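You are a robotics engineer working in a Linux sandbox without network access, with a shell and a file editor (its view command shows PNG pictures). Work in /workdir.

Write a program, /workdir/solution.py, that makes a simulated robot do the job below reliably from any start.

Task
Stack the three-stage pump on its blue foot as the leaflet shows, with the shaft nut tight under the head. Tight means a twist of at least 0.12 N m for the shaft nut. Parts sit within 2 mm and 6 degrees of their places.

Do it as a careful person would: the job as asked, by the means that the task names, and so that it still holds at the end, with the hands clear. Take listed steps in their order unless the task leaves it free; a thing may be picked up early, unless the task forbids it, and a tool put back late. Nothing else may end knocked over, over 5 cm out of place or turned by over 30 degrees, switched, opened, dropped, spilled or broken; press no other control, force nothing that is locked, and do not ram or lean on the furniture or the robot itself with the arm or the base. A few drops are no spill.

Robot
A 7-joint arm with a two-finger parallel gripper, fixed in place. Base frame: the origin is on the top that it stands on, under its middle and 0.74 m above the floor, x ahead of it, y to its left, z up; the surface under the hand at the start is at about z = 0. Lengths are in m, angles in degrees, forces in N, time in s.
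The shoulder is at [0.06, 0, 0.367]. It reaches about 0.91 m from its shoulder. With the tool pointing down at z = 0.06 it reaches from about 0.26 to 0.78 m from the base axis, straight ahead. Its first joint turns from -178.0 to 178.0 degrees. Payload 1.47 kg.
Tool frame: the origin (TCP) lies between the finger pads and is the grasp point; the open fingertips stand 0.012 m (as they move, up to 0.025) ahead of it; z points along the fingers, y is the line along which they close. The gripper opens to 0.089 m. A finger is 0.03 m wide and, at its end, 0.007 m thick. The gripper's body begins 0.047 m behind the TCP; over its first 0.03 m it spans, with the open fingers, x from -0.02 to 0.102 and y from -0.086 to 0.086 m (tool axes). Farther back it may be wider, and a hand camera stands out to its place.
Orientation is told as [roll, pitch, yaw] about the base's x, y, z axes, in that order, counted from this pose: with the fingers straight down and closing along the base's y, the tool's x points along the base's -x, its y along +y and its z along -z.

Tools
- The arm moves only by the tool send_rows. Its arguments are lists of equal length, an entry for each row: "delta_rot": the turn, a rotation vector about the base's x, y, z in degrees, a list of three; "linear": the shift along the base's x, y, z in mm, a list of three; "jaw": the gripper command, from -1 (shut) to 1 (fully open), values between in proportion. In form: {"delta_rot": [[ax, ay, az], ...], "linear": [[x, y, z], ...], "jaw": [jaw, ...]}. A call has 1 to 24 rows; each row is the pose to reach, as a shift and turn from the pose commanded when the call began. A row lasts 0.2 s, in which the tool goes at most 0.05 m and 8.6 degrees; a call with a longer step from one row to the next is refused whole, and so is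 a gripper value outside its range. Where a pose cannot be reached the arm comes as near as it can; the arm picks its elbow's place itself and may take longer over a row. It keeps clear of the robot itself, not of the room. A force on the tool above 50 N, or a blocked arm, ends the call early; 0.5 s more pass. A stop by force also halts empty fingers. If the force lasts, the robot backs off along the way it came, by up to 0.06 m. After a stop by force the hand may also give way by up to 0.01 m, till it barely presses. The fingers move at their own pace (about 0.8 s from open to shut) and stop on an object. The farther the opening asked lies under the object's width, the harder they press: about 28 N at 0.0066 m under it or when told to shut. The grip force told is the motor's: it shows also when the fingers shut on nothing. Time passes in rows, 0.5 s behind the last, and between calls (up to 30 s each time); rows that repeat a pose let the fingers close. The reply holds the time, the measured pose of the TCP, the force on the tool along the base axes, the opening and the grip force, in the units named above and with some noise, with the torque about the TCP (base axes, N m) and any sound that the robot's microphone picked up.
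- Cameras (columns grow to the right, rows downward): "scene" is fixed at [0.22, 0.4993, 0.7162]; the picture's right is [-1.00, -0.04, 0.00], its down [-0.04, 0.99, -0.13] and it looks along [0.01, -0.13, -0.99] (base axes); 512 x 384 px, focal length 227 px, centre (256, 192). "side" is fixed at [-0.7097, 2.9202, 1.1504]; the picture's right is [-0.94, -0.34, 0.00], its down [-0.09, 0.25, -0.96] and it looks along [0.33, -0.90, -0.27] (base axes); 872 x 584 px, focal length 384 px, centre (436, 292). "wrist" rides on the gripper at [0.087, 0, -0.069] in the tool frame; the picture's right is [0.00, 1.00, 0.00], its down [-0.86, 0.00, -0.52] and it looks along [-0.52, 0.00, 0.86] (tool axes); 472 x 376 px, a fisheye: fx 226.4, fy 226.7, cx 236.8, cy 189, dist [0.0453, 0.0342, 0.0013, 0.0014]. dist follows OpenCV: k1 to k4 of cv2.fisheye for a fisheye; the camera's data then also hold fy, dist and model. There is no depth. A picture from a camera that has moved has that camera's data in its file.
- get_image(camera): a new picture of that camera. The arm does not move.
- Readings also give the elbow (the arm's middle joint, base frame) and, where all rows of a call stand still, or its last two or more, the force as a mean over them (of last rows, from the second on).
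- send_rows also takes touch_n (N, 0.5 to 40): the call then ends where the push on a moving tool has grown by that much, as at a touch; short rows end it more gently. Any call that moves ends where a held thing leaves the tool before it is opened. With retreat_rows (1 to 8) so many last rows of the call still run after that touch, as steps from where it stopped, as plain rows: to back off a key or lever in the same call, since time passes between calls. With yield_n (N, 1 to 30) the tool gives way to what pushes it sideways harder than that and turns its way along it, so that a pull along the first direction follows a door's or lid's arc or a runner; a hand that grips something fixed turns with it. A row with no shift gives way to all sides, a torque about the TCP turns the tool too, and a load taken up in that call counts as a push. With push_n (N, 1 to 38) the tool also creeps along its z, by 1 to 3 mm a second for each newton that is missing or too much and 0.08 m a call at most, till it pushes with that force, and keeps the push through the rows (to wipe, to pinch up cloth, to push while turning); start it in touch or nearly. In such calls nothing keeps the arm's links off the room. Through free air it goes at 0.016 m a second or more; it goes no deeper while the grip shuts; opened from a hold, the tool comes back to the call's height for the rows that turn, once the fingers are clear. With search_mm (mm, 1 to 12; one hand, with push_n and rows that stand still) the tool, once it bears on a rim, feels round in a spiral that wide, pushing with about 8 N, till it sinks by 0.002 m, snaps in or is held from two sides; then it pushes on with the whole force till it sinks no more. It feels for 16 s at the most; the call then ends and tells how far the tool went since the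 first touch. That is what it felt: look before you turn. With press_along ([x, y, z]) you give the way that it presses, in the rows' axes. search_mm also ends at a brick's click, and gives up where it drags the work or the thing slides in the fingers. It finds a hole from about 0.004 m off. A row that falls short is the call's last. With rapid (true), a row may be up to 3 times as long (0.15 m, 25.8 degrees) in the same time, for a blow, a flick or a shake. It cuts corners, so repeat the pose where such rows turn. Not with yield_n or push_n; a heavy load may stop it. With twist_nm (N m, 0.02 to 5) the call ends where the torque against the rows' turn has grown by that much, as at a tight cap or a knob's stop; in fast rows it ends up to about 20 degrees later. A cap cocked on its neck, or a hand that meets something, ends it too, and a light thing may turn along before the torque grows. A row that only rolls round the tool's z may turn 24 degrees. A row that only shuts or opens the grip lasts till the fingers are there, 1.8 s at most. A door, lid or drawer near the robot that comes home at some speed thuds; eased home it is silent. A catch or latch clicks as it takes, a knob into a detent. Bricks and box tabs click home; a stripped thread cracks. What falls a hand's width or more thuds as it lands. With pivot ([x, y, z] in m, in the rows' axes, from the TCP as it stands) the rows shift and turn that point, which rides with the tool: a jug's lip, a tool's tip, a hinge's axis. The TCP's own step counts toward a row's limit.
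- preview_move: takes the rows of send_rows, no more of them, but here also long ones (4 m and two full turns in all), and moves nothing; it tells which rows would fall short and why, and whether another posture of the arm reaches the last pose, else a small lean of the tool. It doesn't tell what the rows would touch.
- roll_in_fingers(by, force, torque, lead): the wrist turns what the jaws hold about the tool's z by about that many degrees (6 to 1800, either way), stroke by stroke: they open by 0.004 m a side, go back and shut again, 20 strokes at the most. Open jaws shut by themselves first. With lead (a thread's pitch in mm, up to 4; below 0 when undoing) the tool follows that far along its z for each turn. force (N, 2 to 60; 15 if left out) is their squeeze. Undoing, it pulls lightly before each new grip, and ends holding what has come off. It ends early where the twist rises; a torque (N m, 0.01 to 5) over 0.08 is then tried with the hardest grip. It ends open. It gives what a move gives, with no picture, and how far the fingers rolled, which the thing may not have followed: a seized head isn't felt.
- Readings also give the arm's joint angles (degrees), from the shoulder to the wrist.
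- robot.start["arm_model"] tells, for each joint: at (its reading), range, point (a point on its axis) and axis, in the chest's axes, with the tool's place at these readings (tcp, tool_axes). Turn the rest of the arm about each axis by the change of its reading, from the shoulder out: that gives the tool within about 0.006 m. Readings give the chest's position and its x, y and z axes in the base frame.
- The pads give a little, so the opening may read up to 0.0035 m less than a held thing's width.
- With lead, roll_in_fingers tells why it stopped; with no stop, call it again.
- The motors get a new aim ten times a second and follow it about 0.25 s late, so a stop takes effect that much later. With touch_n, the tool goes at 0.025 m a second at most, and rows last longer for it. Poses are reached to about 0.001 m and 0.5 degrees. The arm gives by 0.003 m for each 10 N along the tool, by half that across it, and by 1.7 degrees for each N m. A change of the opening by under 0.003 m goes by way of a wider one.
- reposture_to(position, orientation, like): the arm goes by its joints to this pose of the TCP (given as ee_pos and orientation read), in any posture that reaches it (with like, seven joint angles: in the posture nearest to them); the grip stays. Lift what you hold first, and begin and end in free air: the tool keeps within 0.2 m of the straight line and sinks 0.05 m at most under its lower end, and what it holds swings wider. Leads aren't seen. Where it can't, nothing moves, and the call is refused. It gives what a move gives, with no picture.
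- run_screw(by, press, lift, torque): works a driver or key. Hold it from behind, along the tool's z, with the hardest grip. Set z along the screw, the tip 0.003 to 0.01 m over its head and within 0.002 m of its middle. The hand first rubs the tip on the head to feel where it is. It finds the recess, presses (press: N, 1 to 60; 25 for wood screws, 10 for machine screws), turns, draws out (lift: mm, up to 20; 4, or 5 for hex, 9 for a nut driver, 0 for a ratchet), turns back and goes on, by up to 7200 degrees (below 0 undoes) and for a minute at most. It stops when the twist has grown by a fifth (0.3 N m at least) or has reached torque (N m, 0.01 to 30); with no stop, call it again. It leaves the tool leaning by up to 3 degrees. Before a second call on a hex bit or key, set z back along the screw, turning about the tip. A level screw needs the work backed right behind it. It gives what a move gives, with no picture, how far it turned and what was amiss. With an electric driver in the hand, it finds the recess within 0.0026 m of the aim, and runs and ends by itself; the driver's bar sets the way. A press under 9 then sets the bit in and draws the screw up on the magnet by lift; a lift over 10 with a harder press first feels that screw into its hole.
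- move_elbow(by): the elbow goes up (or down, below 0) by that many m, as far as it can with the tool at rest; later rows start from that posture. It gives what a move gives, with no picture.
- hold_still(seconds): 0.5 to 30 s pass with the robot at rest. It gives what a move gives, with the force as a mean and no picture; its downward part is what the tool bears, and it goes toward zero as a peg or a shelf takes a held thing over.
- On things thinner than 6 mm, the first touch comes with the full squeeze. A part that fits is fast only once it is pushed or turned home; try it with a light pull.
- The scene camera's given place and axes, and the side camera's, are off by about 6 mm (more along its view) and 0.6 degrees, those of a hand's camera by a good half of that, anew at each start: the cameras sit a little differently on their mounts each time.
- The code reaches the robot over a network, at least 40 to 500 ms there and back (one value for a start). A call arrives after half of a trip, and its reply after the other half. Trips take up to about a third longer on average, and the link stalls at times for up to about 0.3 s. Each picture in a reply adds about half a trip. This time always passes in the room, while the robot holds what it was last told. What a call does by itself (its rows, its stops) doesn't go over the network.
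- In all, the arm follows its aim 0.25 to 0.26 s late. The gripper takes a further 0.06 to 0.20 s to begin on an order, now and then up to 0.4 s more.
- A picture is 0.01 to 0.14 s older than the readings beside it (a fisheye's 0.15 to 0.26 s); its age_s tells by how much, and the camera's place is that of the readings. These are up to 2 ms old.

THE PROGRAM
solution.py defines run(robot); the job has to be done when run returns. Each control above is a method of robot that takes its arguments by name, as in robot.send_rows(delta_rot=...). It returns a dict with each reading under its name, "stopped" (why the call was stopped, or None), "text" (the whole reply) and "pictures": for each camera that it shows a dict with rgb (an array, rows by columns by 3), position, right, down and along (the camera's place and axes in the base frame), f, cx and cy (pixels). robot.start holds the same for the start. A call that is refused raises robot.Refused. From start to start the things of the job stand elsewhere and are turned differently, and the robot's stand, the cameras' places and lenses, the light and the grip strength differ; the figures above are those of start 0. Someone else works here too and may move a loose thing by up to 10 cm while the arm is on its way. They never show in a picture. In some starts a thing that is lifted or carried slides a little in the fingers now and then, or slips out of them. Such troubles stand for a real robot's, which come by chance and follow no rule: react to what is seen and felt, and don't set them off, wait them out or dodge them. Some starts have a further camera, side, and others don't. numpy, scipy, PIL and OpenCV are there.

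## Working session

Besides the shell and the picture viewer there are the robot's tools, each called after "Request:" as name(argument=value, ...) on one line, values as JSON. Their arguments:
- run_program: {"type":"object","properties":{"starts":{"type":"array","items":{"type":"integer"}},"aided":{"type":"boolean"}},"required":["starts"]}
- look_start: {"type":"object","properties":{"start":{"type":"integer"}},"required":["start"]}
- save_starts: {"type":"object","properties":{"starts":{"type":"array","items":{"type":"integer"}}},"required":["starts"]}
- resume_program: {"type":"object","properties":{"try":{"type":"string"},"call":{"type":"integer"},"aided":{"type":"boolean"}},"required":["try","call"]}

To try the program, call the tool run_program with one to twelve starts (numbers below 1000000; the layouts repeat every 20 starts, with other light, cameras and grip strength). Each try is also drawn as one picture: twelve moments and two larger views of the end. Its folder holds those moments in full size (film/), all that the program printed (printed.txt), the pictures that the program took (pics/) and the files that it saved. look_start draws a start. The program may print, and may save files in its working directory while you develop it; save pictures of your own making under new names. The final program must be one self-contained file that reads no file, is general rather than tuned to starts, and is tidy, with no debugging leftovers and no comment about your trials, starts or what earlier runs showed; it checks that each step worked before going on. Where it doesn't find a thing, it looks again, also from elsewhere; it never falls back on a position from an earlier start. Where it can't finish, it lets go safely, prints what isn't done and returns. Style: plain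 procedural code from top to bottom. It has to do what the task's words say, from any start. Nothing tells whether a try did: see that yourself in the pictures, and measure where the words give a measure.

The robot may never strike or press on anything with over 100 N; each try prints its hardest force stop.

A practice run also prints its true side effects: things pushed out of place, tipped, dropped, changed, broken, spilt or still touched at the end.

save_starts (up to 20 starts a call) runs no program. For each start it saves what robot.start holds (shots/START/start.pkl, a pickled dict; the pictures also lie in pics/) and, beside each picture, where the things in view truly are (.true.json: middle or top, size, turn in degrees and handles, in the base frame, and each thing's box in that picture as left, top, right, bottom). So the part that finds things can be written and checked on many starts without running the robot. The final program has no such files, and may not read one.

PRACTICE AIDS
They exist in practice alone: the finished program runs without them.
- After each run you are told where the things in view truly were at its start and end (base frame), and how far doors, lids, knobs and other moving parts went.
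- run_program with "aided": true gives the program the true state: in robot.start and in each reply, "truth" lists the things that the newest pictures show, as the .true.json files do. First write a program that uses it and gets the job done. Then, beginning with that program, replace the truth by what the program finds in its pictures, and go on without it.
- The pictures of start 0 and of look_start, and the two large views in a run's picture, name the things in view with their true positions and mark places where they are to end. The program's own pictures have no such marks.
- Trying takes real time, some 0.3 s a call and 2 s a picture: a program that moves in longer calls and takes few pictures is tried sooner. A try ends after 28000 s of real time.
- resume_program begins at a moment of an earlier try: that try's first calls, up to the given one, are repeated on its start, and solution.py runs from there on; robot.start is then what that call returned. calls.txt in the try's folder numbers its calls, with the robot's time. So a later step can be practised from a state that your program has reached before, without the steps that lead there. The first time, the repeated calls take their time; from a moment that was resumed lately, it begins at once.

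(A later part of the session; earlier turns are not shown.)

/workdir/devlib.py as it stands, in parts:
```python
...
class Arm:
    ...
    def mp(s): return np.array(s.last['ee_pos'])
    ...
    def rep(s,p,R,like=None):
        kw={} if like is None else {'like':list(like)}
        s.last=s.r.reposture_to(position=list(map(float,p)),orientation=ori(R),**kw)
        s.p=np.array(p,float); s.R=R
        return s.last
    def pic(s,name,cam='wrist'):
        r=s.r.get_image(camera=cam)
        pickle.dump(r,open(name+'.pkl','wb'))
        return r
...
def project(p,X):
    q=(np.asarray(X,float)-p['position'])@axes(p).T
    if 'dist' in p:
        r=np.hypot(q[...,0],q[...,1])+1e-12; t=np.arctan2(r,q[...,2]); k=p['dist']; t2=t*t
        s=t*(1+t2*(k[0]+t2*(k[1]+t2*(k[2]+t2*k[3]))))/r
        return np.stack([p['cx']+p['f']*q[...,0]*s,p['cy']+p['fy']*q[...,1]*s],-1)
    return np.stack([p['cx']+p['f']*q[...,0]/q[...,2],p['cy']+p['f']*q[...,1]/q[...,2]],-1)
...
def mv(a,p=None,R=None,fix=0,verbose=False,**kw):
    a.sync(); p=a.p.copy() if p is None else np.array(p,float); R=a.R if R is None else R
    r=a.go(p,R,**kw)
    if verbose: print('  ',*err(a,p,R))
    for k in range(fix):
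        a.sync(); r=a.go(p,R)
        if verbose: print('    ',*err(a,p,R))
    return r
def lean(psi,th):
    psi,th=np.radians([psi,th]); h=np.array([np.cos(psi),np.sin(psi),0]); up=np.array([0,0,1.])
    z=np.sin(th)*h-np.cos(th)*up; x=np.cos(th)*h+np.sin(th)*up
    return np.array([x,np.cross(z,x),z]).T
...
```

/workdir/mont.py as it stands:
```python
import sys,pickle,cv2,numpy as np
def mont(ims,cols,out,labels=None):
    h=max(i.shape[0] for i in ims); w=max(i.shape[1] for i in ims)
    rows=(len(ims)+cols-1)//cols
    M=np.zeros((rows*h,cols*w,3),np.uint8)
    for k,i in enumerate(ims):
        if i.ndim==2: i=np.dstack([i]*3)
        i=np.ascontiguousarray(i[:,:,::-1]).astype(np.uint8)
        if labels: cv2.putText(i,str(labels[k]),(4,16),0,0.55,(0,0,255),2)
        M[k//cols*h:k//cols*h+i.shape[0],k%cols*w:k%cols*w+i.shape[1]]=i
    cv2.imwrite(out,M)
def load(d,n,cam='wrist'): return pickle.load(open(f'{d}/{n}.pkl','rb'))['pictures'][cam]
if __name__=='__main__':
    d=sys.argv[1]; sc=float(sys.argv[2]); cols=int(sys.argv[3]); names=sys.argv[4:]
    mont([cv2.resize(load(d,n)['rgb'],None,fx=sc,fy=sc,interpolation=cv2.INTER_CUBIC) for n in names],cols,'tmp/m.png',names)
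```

View /workdir/tmp/m.png

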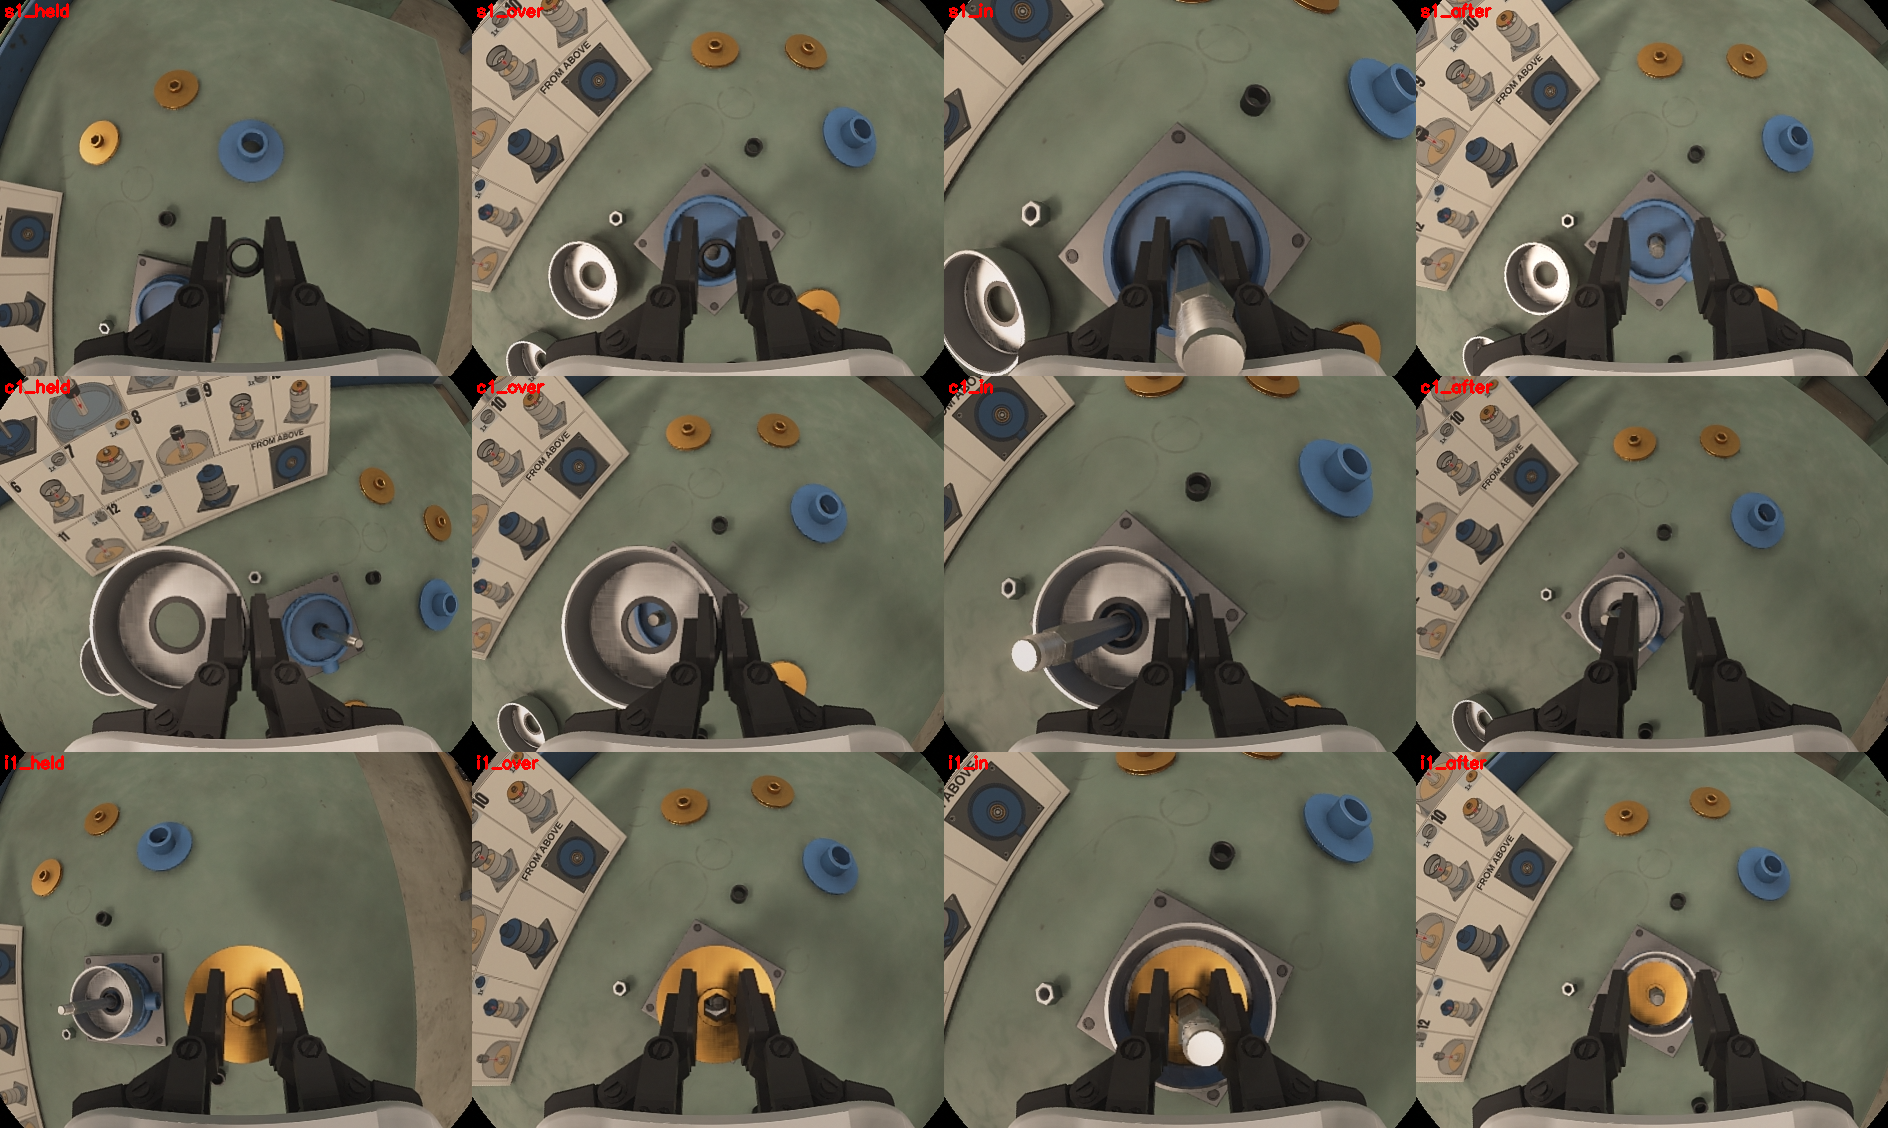

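```bash
cd /workdir; cat > lay.py <<'E'
import json,glob,numpy as np,cv2,pickle
FOOT={0:(.325,.265),1:(.28,-.37),2:(.53,-.07),3:(.43,.33),4:(.43,.33),5:(.43,.33),8:(.43,.33),9:(.4353,.3301),6:(.47,-.075),7:(.275,-.457),10:(.40,.06),11:(.50,-.04),12:(.38,.33),15:(.38,.33),13:(.486,.22),14:(.465,-.145),16:(.51,.21),17:(.425,-.035),18:(.33,.285),19:(.33,-.325)}
def truth(s):
    T=[]
    for f in glob.glob(f'/workdir/shots/{s}/pics/*.true.json'):
        for t in json.load(open(f))['things']:
            if not any(t['name']==u['name'] and np.allclose(t['centre'],u['centre'],atol=0.003) for u in T): T.append(t)
    return T
if __name__=='__main__':
    from mont import mont
    ims=[]
    for s in range(20):
        im=np.full((400,380,3),255,np.uint8); P=lambda x,y:(int(190-y*220),int(330-x*300*220/300))
        cv2.rectangle(im,P(-.135,-.13),P(.137,.215),(0,0,0),1)
        for r in (.26,.72,.84): cv2.circle(im,P(0.06,0),int(r*220),(200,200,200),1)
        T=truth(s)
        for t in T:
            c=t['centre']
            if t['name']=='leaflet':
                a=np.radians(t['yaw']); u=np.array([np.cos(a),np.sin(a)]); v=np.array([-u[1],u[0]])
                pts=[np.array(c[:2])+i*u*t['size'][0]/2+j*v*t['size'][1]/2 for i,j in((1,1),(1,-1),(-1,-1),(-1,1))]
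                cv2.polylines(im,[np.array([P(*p) for p in pts])],True,(255,0,0),1); continue
            col={'shaft spacer':(0,0,0),'stage chamber':(140,140,140),'stage impeller':(230,160,0),'pump head':(0,0,255),'shaft nut':(255,0,255)}.get(t['name'],(0,255,0))
            cv2.circle(im,P(c[0],c[1]),max(2,int(t['size'][0]/2*220)),col,-1)
        cv2.circle(im,P(*FOOT[s]),14,(0,160,255),2)
        st=pickle.load(open(f'shots/{s}/start.pkl','rb')); cv2.drawMarker(im,P(*st['ee_pos'][:2]),(0,160,0),0,10)
        cv2.drawMarker(im,P(*st['pictures']['scene']['position'][:2]),(200,0,0),1,10)
        print(s,len(T),st['ee_pos'],st['orientation'],st['joint angles'],np.round(st['pictures']['scene']['position'],2),st['pictures']['scene']['rgb'].shape,st['pictures']['scene']['f'])
        ims.append(im)
    mont(ims,5,'tmp/m.png',list(range(20)))
E
python3 lay.py
```

```text
0 11 [0.1213, 0.4087, 0.3719] [0.0, 0.0, 0.0] [76.7, -12.3, 4.3, 122.5, 1.0, 69.8, -99.4] [0.22 0.5  0.72] (384, 512, 3) 226.6
1 12 [0.2248, -0.3313, 0.4109] [0.0, 0.0, 0.0] [-68.7, -21.3, 4.3, 124.2, 1.6, 77.1, 114.9] [ 0.4  -0.5   0.72] (384, 512, 3) 228.0
2 11 [0.4248, 0.3068, 0.4053] [0.0, 0.0, 0.0] [34.1, -0.6, 6.0, 104.7, 0.1, 75.8, -140.0] [0.22 0.65 0.56] (384, 512, 3) 236.8
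3 11 [0.4154, 0.2041, 0.3616] [0.0, 0.0, 0.0] [60.6, -14.4, -28.0, 124.5, -7.2, 68.5, -144.0] [0.22 0.65 0.56] (384, 512, 3) 171.6
4 11 [0.2363, 0.3478, 0.3732] [0.0, 0.0, 0.0] [56.0, -16.9, 6.3, 126.5, 2.0, 70.3, -118.6] [0.4  0.65 0.72] (384, 512, 3) 198.4
5 12 [0.4022, 0.3257, 0.3345] [0.0, 0.0, 0.0] [37.4, 0.3, 6.2, 115.3, 0.0, 64.3, -136.4] [0.05 0.5  0.56] (384, 512, 3) 228.3
6 12 [0.4802, 0.0007, 0.4058] [0.0, 0.0, 0.0] [85.5, -39.8, -63.8, 113.8, -35.1, 87.0, -149.8] [0.22 0.65 0.72] (384, 512, 3) 193.8
7 11 [0.4502, -0.1076, 0.4013] [0.0, 0.0, 0.0] [-43.7, -16.1, 24.8, 119.6, 6.9, 75.1, 158.5] [ 0.22 -0.65  0.72] (384, 512, 3) 180.4
8 11 [0.4602, 0.0493, 0.3503] [0.0, 0.0, -0.1] [89.7, -44.4, -64.7, 124.4, -39.8, 81.0, -139.3] [0.22 0.65 0.56] (384, 512, 3) 173.7
9 12 [0.237, 0.4685, 0.375] [0.0, 0.0, 0.0] [62.3, 4.5, 7.3, 103.7, -0.6, 71.8, -110.2] [0.4  0.65 0.72] (384, 512, 3) 218.9
10 11 [0.4059, -0.2222, 0.37] [0.0, 0.0, 0.0] [-55.2, -13.5, 20.5, 123.1, 5.0, 69.7, 143.0] [0.05 0.5  0.72] (384, 512, 3) 195.8
11 11 [0.4121, -0.305, 0.3601] [0.0, 0.0, 0.1] [-43.4, -1.8, 2.5, 113.6, 0.1, 68.3, 139.0] [0.05 0.5  0.56] (384, 512, 3) 235.5
12 11 [0.1602, 0.3658, 0.3471] [0.0, 0.0, 0.0] [68.1, -18.2, 5.9, 132.0, 2.0, 66.2, -107.1] [0.4  0.65 0.56] (384, 512, 3) 235.1
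13 11 [0.4623, 0.0502, 0.4206] [0.0, 0.0, 0.0] [86.6, -37.7, -58.9, 114.5, -31.6, 87.7, -144.6] [ 0.22 -0.5   0.72] (384, 512, 3) 239.2
14 12 [0.3929, 0.0655, 0.3616] [0.0, 0.0, 0.0] [71.0, -42.6, -46.5, 134.9, -29.9, 79.1, -140.6] [0.05 0.5  0.56] (384, 512, 3) 192.5
15 12 [0.1928, 0.4672, 0.3448] [0.0, 0.0, 0.0] [67.9, 2.4, 6.4, 111.2, -0.3, 66.4, -105.6] [0.4  0.65 0.56] (384, 512, 3) 226.4
16 13 [0.4545, -0.088, 0.3359] [0.0, 0.0, 0.0] [-99.6, -50.8, 66.7, 125.2, 45.8, 83.4, 129.4] [0.05 0.65 0.72] (384, 512, 3) 192.3
17 11 [0.381, -0.0908, 0.4055] [0.0, 0.0, 0.0] [-84.7, -49.5, 46.5, 128.3, 33.5, 90.4, 129.9] [0.22 0.65 0.56] (384, 512, 3) 237.2
18 12 [0.2303, 0.4593, 0.3856] [0.0, 0.0, 0.0] [64.1, 2.2, 5.7, 104.8, -0.2, 73.1, -110.2] [0.22 0.65 0.56] (384, 512, 3) 197.6
19 11 [0.4316, 0.02, 0.3634] [0.0, -0.1, 0.0] [81.1, -49.2, -57.7, 128.0, -40.0, 85.2, -140.8] [0.22 0.65 0.72] (384, 512, 3) 214.3
```

View /workdir/tmp/m.png

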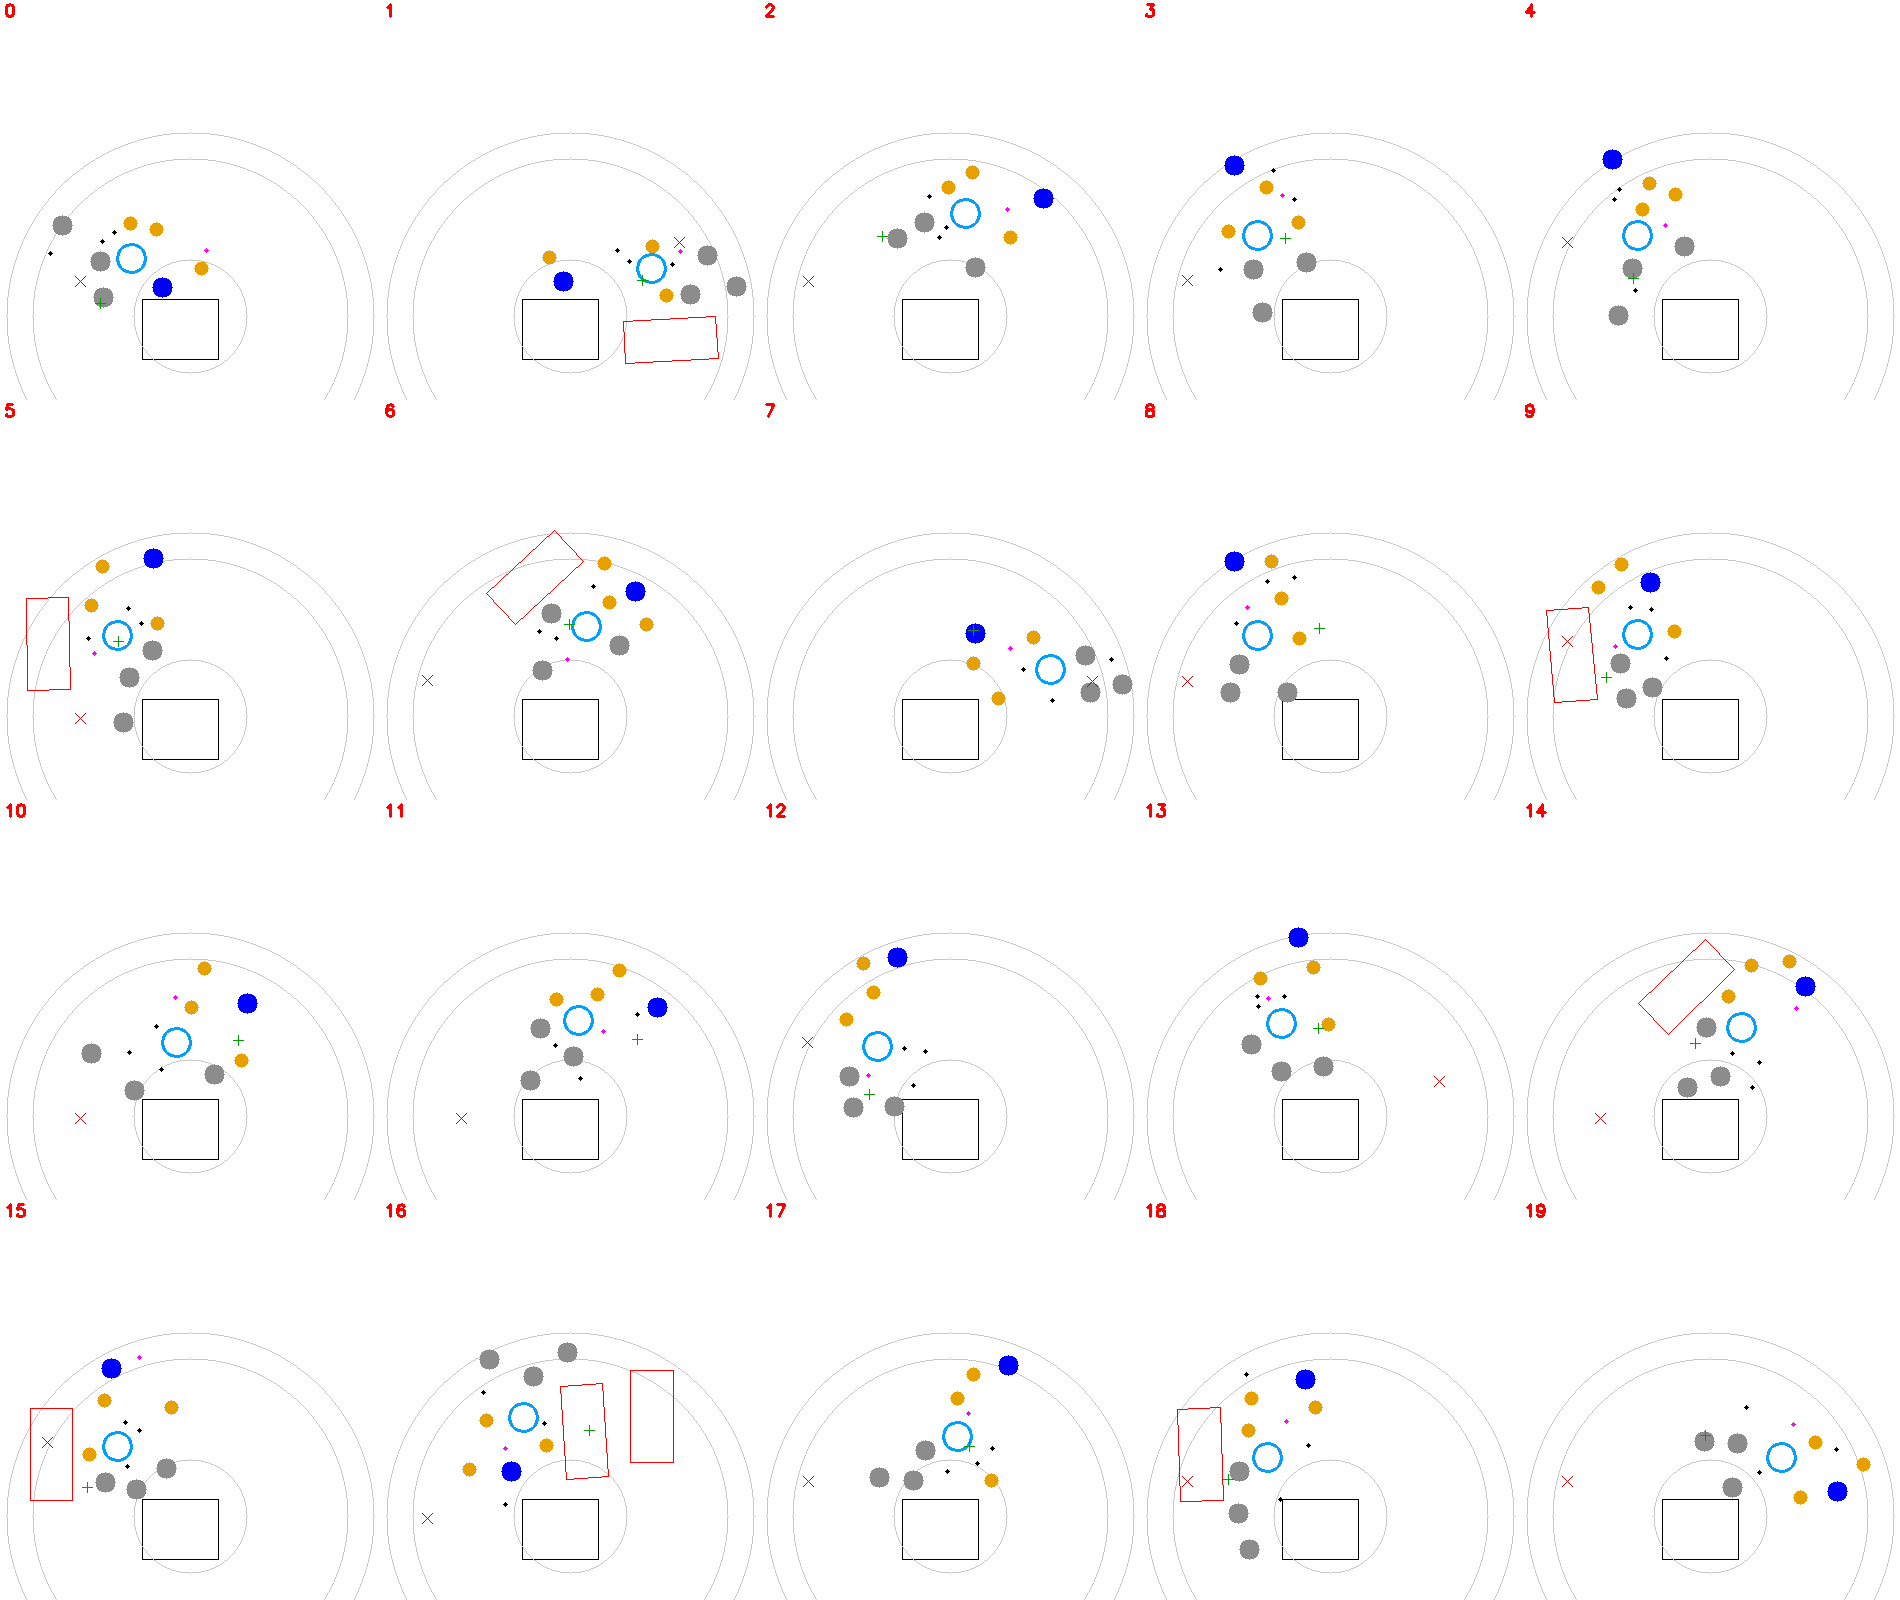

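```bash
cd /workdir; python3 - <<'E'
from mont import *
ims=[];L=[]
for s in (16,1,8,12,18,19):
    st=pickle.load(open(f'shots/{s}/start.pkl','rb'))
    ims.append(cv2.resize(st['pictures']['scene']['rgb'],None,fx=1.25,fy=1.25,interpolation=cv2.INTER_CUBIC)); L.append(s)
mont(ims,3,'tmp/m.png',L)
ims=[];L=[]
for s in range(20):
    st=pickle.load(open(f'shots/{s}/start.pkl','rb'))
    if 'side' in st['pictures']:
        p=st['pictures']['side']
        from devlib import project
        u,v=project(p,[0.3,0,0.2]); u=int(np.clip(u,120,p['rgb'].shape[1]-120)); v=int(np.clip(v,90,p['rgb'].shape[0]-90))
        ims.append(cv2.resize(p['rgb'][v-90:v+90,u-120:u+120],None,fx=2,fy=2,interpolation=cv2.INTER_CUBIC)); L.append(s)
mont(ims[:12],4,'tmp/m2.png',L)
E
```

```text
(no output)
```

View /workdir/tmp/m.png

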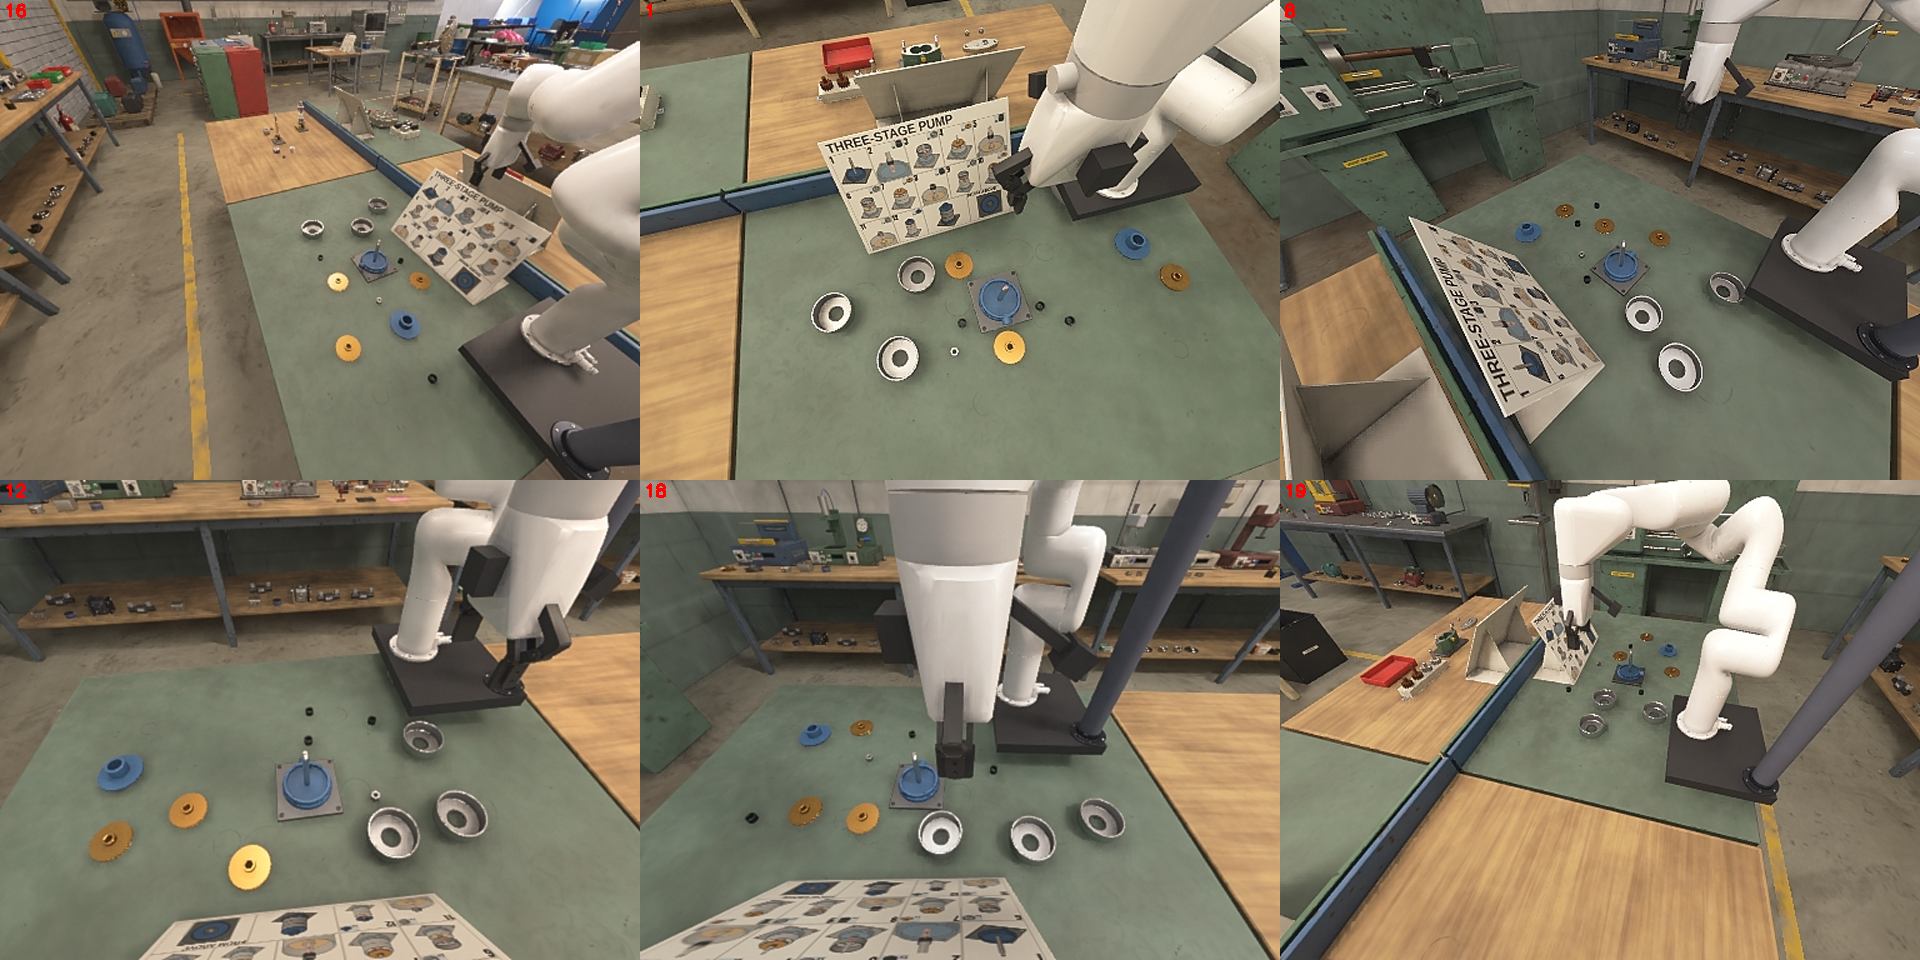

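View /workdir/tmp/m2.png

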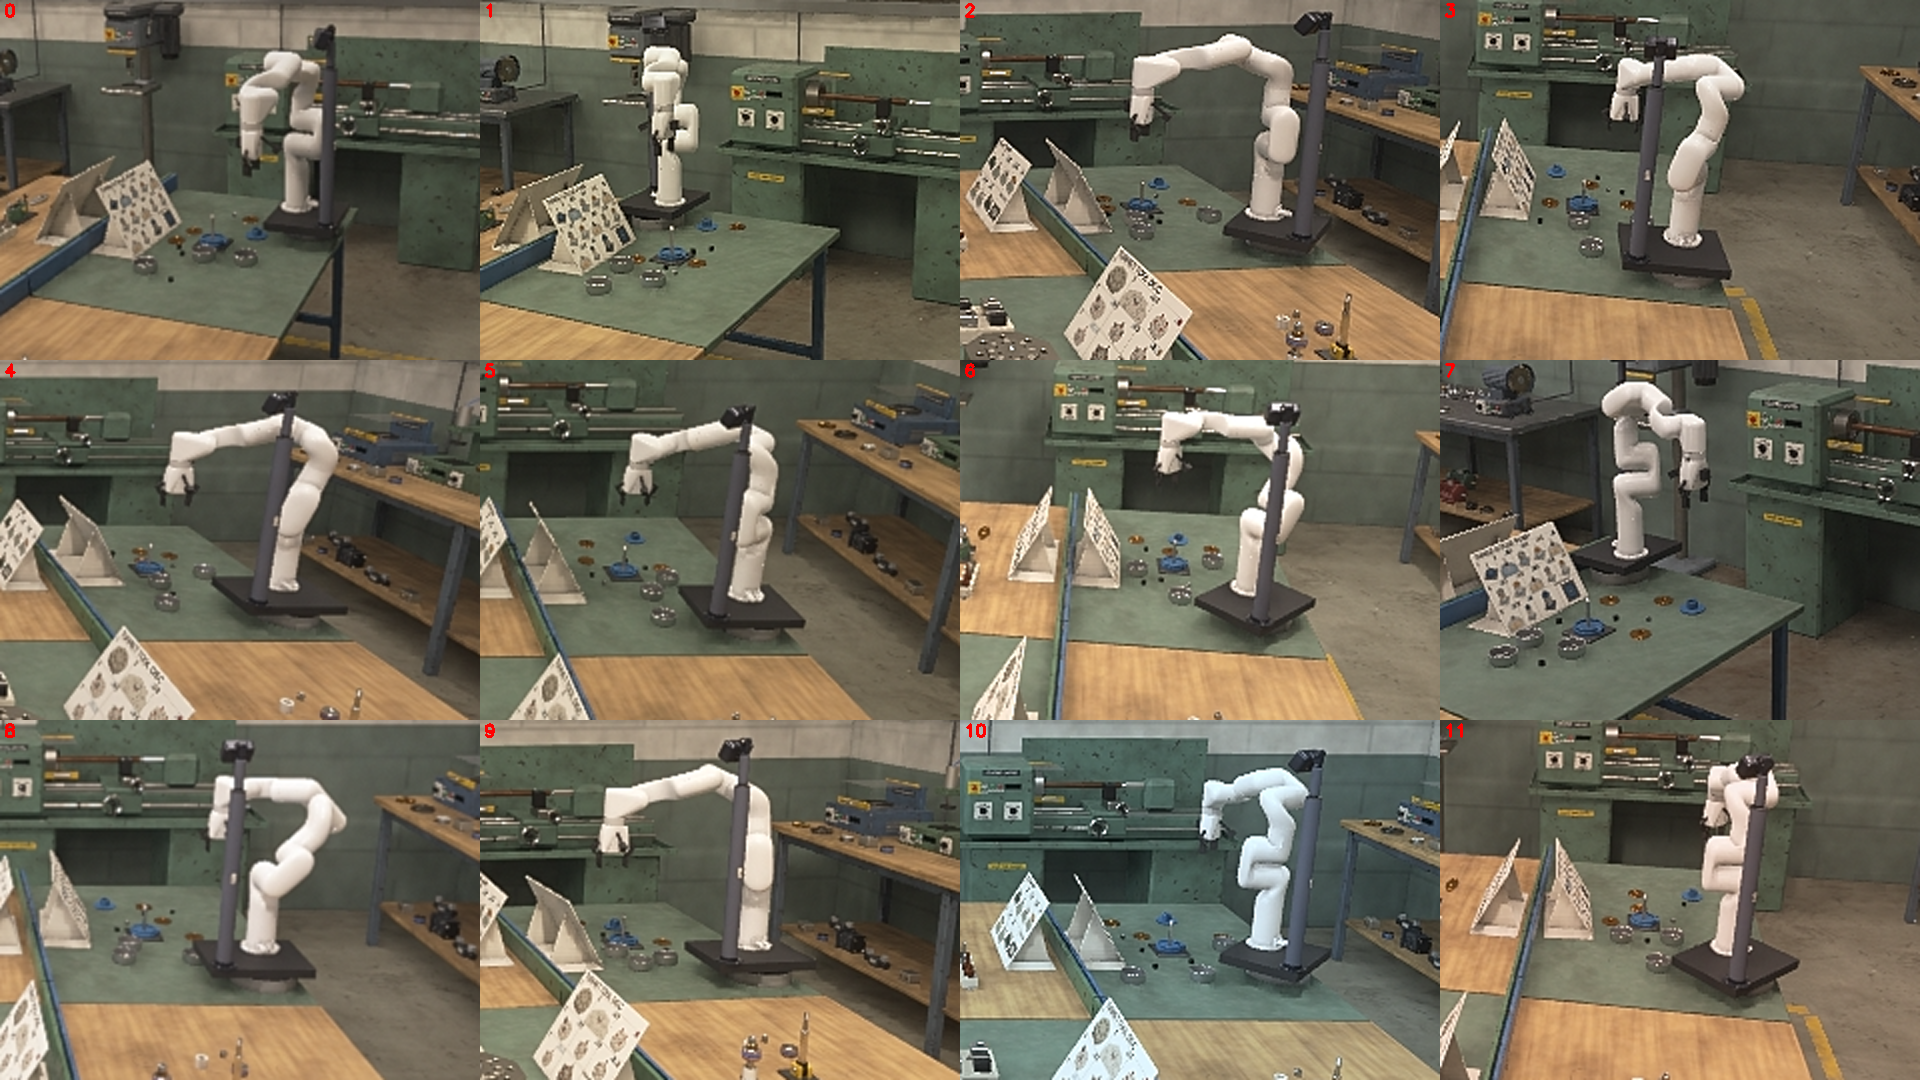

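```bash
cd /workdir; ls runs/009_start9/pics | head; cat runs/009_start9/pics/$(ls runs/009_start9/pics | grep json | sed -n 5p); echo; head -c 900 runs/009_start9/calls.txt; python3 - <<'E'
import pickle,numpy as np
st=pickle.load(open('shots/9/start.pkl','rb'))
print(st['arm_model']); print(st['text'][:1500])
E
grep -h -i -A3 "fall short" runs/*/printed.txt | cut -c1-500 | head -20
```

```text
000_scene.json
000_scene.png
000_side.json
000_side.png
000_wrist.json
000_wrist.png
013_wrist.json
013_wrist.png
020_wrist.json
020_wrist.png
{"position": [0.4482, 0.3407, 0.2786], "right": [0.659, -0.7521, 0.0085], "down": [-0.7423, -0.6521, -0.154], "along": [0.1214, 0.0952, -0.988], "f": 226.4, "cx": 236.8, "cy": 189.0, "fy": 226.7, "dist": [0.0453, 0.0342, 0.0013, 0.0014], "model": "fisheye", "age_s": 0.211}
1 3.4 s send_rows
2 6.3 s send_rows
3 8.3 s send_rows
4 9.9 s send_rows
5 10.9 s send_rows
6 12.0 s send_rows
7 14.4 s send_rows
8 16.2 s send_rows
9 19.3 s send_rows
10 19.6 s get_image
11 21.4 s send_rows
12 22.4 s send_rows
13 23.5 s send_rows
14 24.6 s send_rows
15 25.6 s send_rows
16 25.9 s get_image
17 32.1 s send_rows
18 32.4 s get_image
19 34.2 s send_rows
20 40.5 s send_rows
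21 40.8 s get_image
22 42.5 s send_rows
23 44.1 s send_rows
24 45.2 s send_rows
25 46.2 s send_rows
26 48.0 s send_rows
27 49.8 s send_rows
28 52.8 s send_rows
29 53.2 s get_image
30 55.2 s send_rows
31 56.2 s send_rows
32 57.3 s send_rows
33 58.4 s send_rows
34 59.4 s send_rows
35 59.7 s get_image
36 65.7 s send_rows
37 67.1 s send_rows
38 68.5 s send_rows
39 70.0 s send_rows
40 71.5 s send_rows
41 72.9 s send_rows
42 73.2 s get_image
43 75.2 s send_rows
44 81.3 s send_rows
45 81.6 s get_image
46 83.8 s sen{'at': [62.31, 4.53, 7.28, 103.65, -0.6, 71.85, -110.24], 'range': [[-175.0, 175.0], [-116.0, 118.0], [-175.0, 175.0], [-3.0, 181.0], [-175.0, 175.0], [-95.0, 178.0], [-175.0, 175.0]], 'point': [[0.06, 0.0, 0.0], [0.06, 0.0, 0.0], [0.0708, 0.0205, 0.2921], [0.089, 0.0696, 0.288], [0.2107, 0.3973, 0.255], [0.2107, 0.3973, 0.255], [0.237, 0.4686, 0.158]], 'axis': [[0.0, 0.0, 1.0], [-0.8855, 0.4647, 0.0], [0.0367, 0.07, 0.9969], [-0.937, 0.3491, 0.01], [0.3288, 0.8916, -0.3114], [-0.9382, 0.346, 0.0], [0.0, 0.0001, -1.0]], 'slides': [False, False, False, False, False, False, False], 'tcp': [0.237, 0.4686, 0.0082], 'tool_axes': [[-1.0, 0.0, 0.0], [0.0, 1.0, 0.0001], [0.0, 0.0001, -1.0]]}
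time_s: 0.0
ee_pos: [0.237, 0.4685, 0.375]
orientation: [0.0, 0.0, 0.0]
contact_force: [1.0, 0.0, -0.1]
moment: [-0.01, 0.0, 0.01]
opening: 0.0889
grasp_force: 0.1
joint angles: [62.3, 4.5, 7.3, 103.7, -0.6, 71.8, -110.2]
elbow: [0.0914, 0.0692, 0.6567]
chest position: [0.0001, -0.0, 0.367]
chest axes: [[1.0, 0.0, 0.0], [0.0, 1.0, 0.0], [0.0, 0.0, 1.0]]
{'stopped': None, 'text': 'would fall short: row 2 (row 2: joint 2, 4 at its end (1 is at the shoulder); short by 0.127 m and 0.0 degrees; another posture of the arm reaches the last pose)', 'would fall short': 'row 2 (row 2: joint 2, 4 at its end (1 is at the shoulder); short by 0.127 m and 0.0 degrees; another posture of the arm reaches the last pose)', 'truth': [{'name': 'stage chamber', 'centre': [0.215, 0.385, 0.019], 'size': [0.091, 0.091, 0.038], 'yaw': 111.0, 'tilt': 0, 'foot_top_z': [0.
{'stopped': None, 'text': "would fall short: row 2 (row 2: the arm would meet the robot's body; short by 0.11 m and 0.0 degrees; another posture of the arm reaches the last pose)", 'would fall short': "row 2 (row 2: the arm would meet the robot's body; short by 0.11 m and 0.0 degrees; another posture of the arm reaches the last pose)", 'truth': [{'name': 'stage chamber', 'centre': [0.215, 0.385, 0.019], 'size': [0.091, 0.091, 0.038], 'yaw': 111.0, 'tilt': 0, 'foot_top_z': [0.0, 0.038]}, {'name':
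{'stopped': None, 'text': 'would fall short: row 1, 2 (row 1: the arm is stretched; short by 0.079 m and 0.0 degrees; no clear posture reaches the last pose from here)', 'would fall short': 'row 1, 2 (row 1: the arm is stretched; short by 0.079 m and 0.0 degrees; no clear posture reaches the last pose from here)', 'truth': [{'name': 'stage chamber', 'centre': [0.215, 0.385, 0.019], 'size': [0.091, 0.091, 0.038], 'yaw': 111.0, 'tilt': 0, 'foot_top_z': [0.0, 0.038]}, {'name': 'stage impeller', 'ce
```

```bash
cd /workdir; cat > solution.py <<'E'
import sys; sys.path.insert(0,'/workdir')
from devlib import *
SH=np.array([0.06,0,0])
def polar(az,r,z): return SH+[r*np.cos(np.radians(az)),r*np.sin(np.radians(az)),z]
def run(robot):
    a=Arm(robot)
    p=a.mp(); az0=np.degrees(np.arctan2(p[1],p[0]-0.06))
    mv(a,[p[0],p[1],0.43])
    azs=[-65,-30,5,40,72,102]
    if az0>18: azs=azs[::-1]
    r=a.rep(polar(az0,0.40,0.38),lean(az0,36),like=[az0,-35,0,130,0,40,0]); print(r['joint angles'],r['elbow'],r['time_s'],r['stopped'])
    az=az0
    for k,t in enumerate(azs):
        n=int(abs(t-az)//35)+1
        for i in range(n):
            b=az+(t-az)*(i+1)/n; r=mv(a,polar(b,0.40,0.35),lean(b,36))
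        az=t; print(t,r['joint angles'],r['elbow'],r['time_s'],r['stopped'])
        a.pic(f'v{k}')
E
```

```text
(no output)
```

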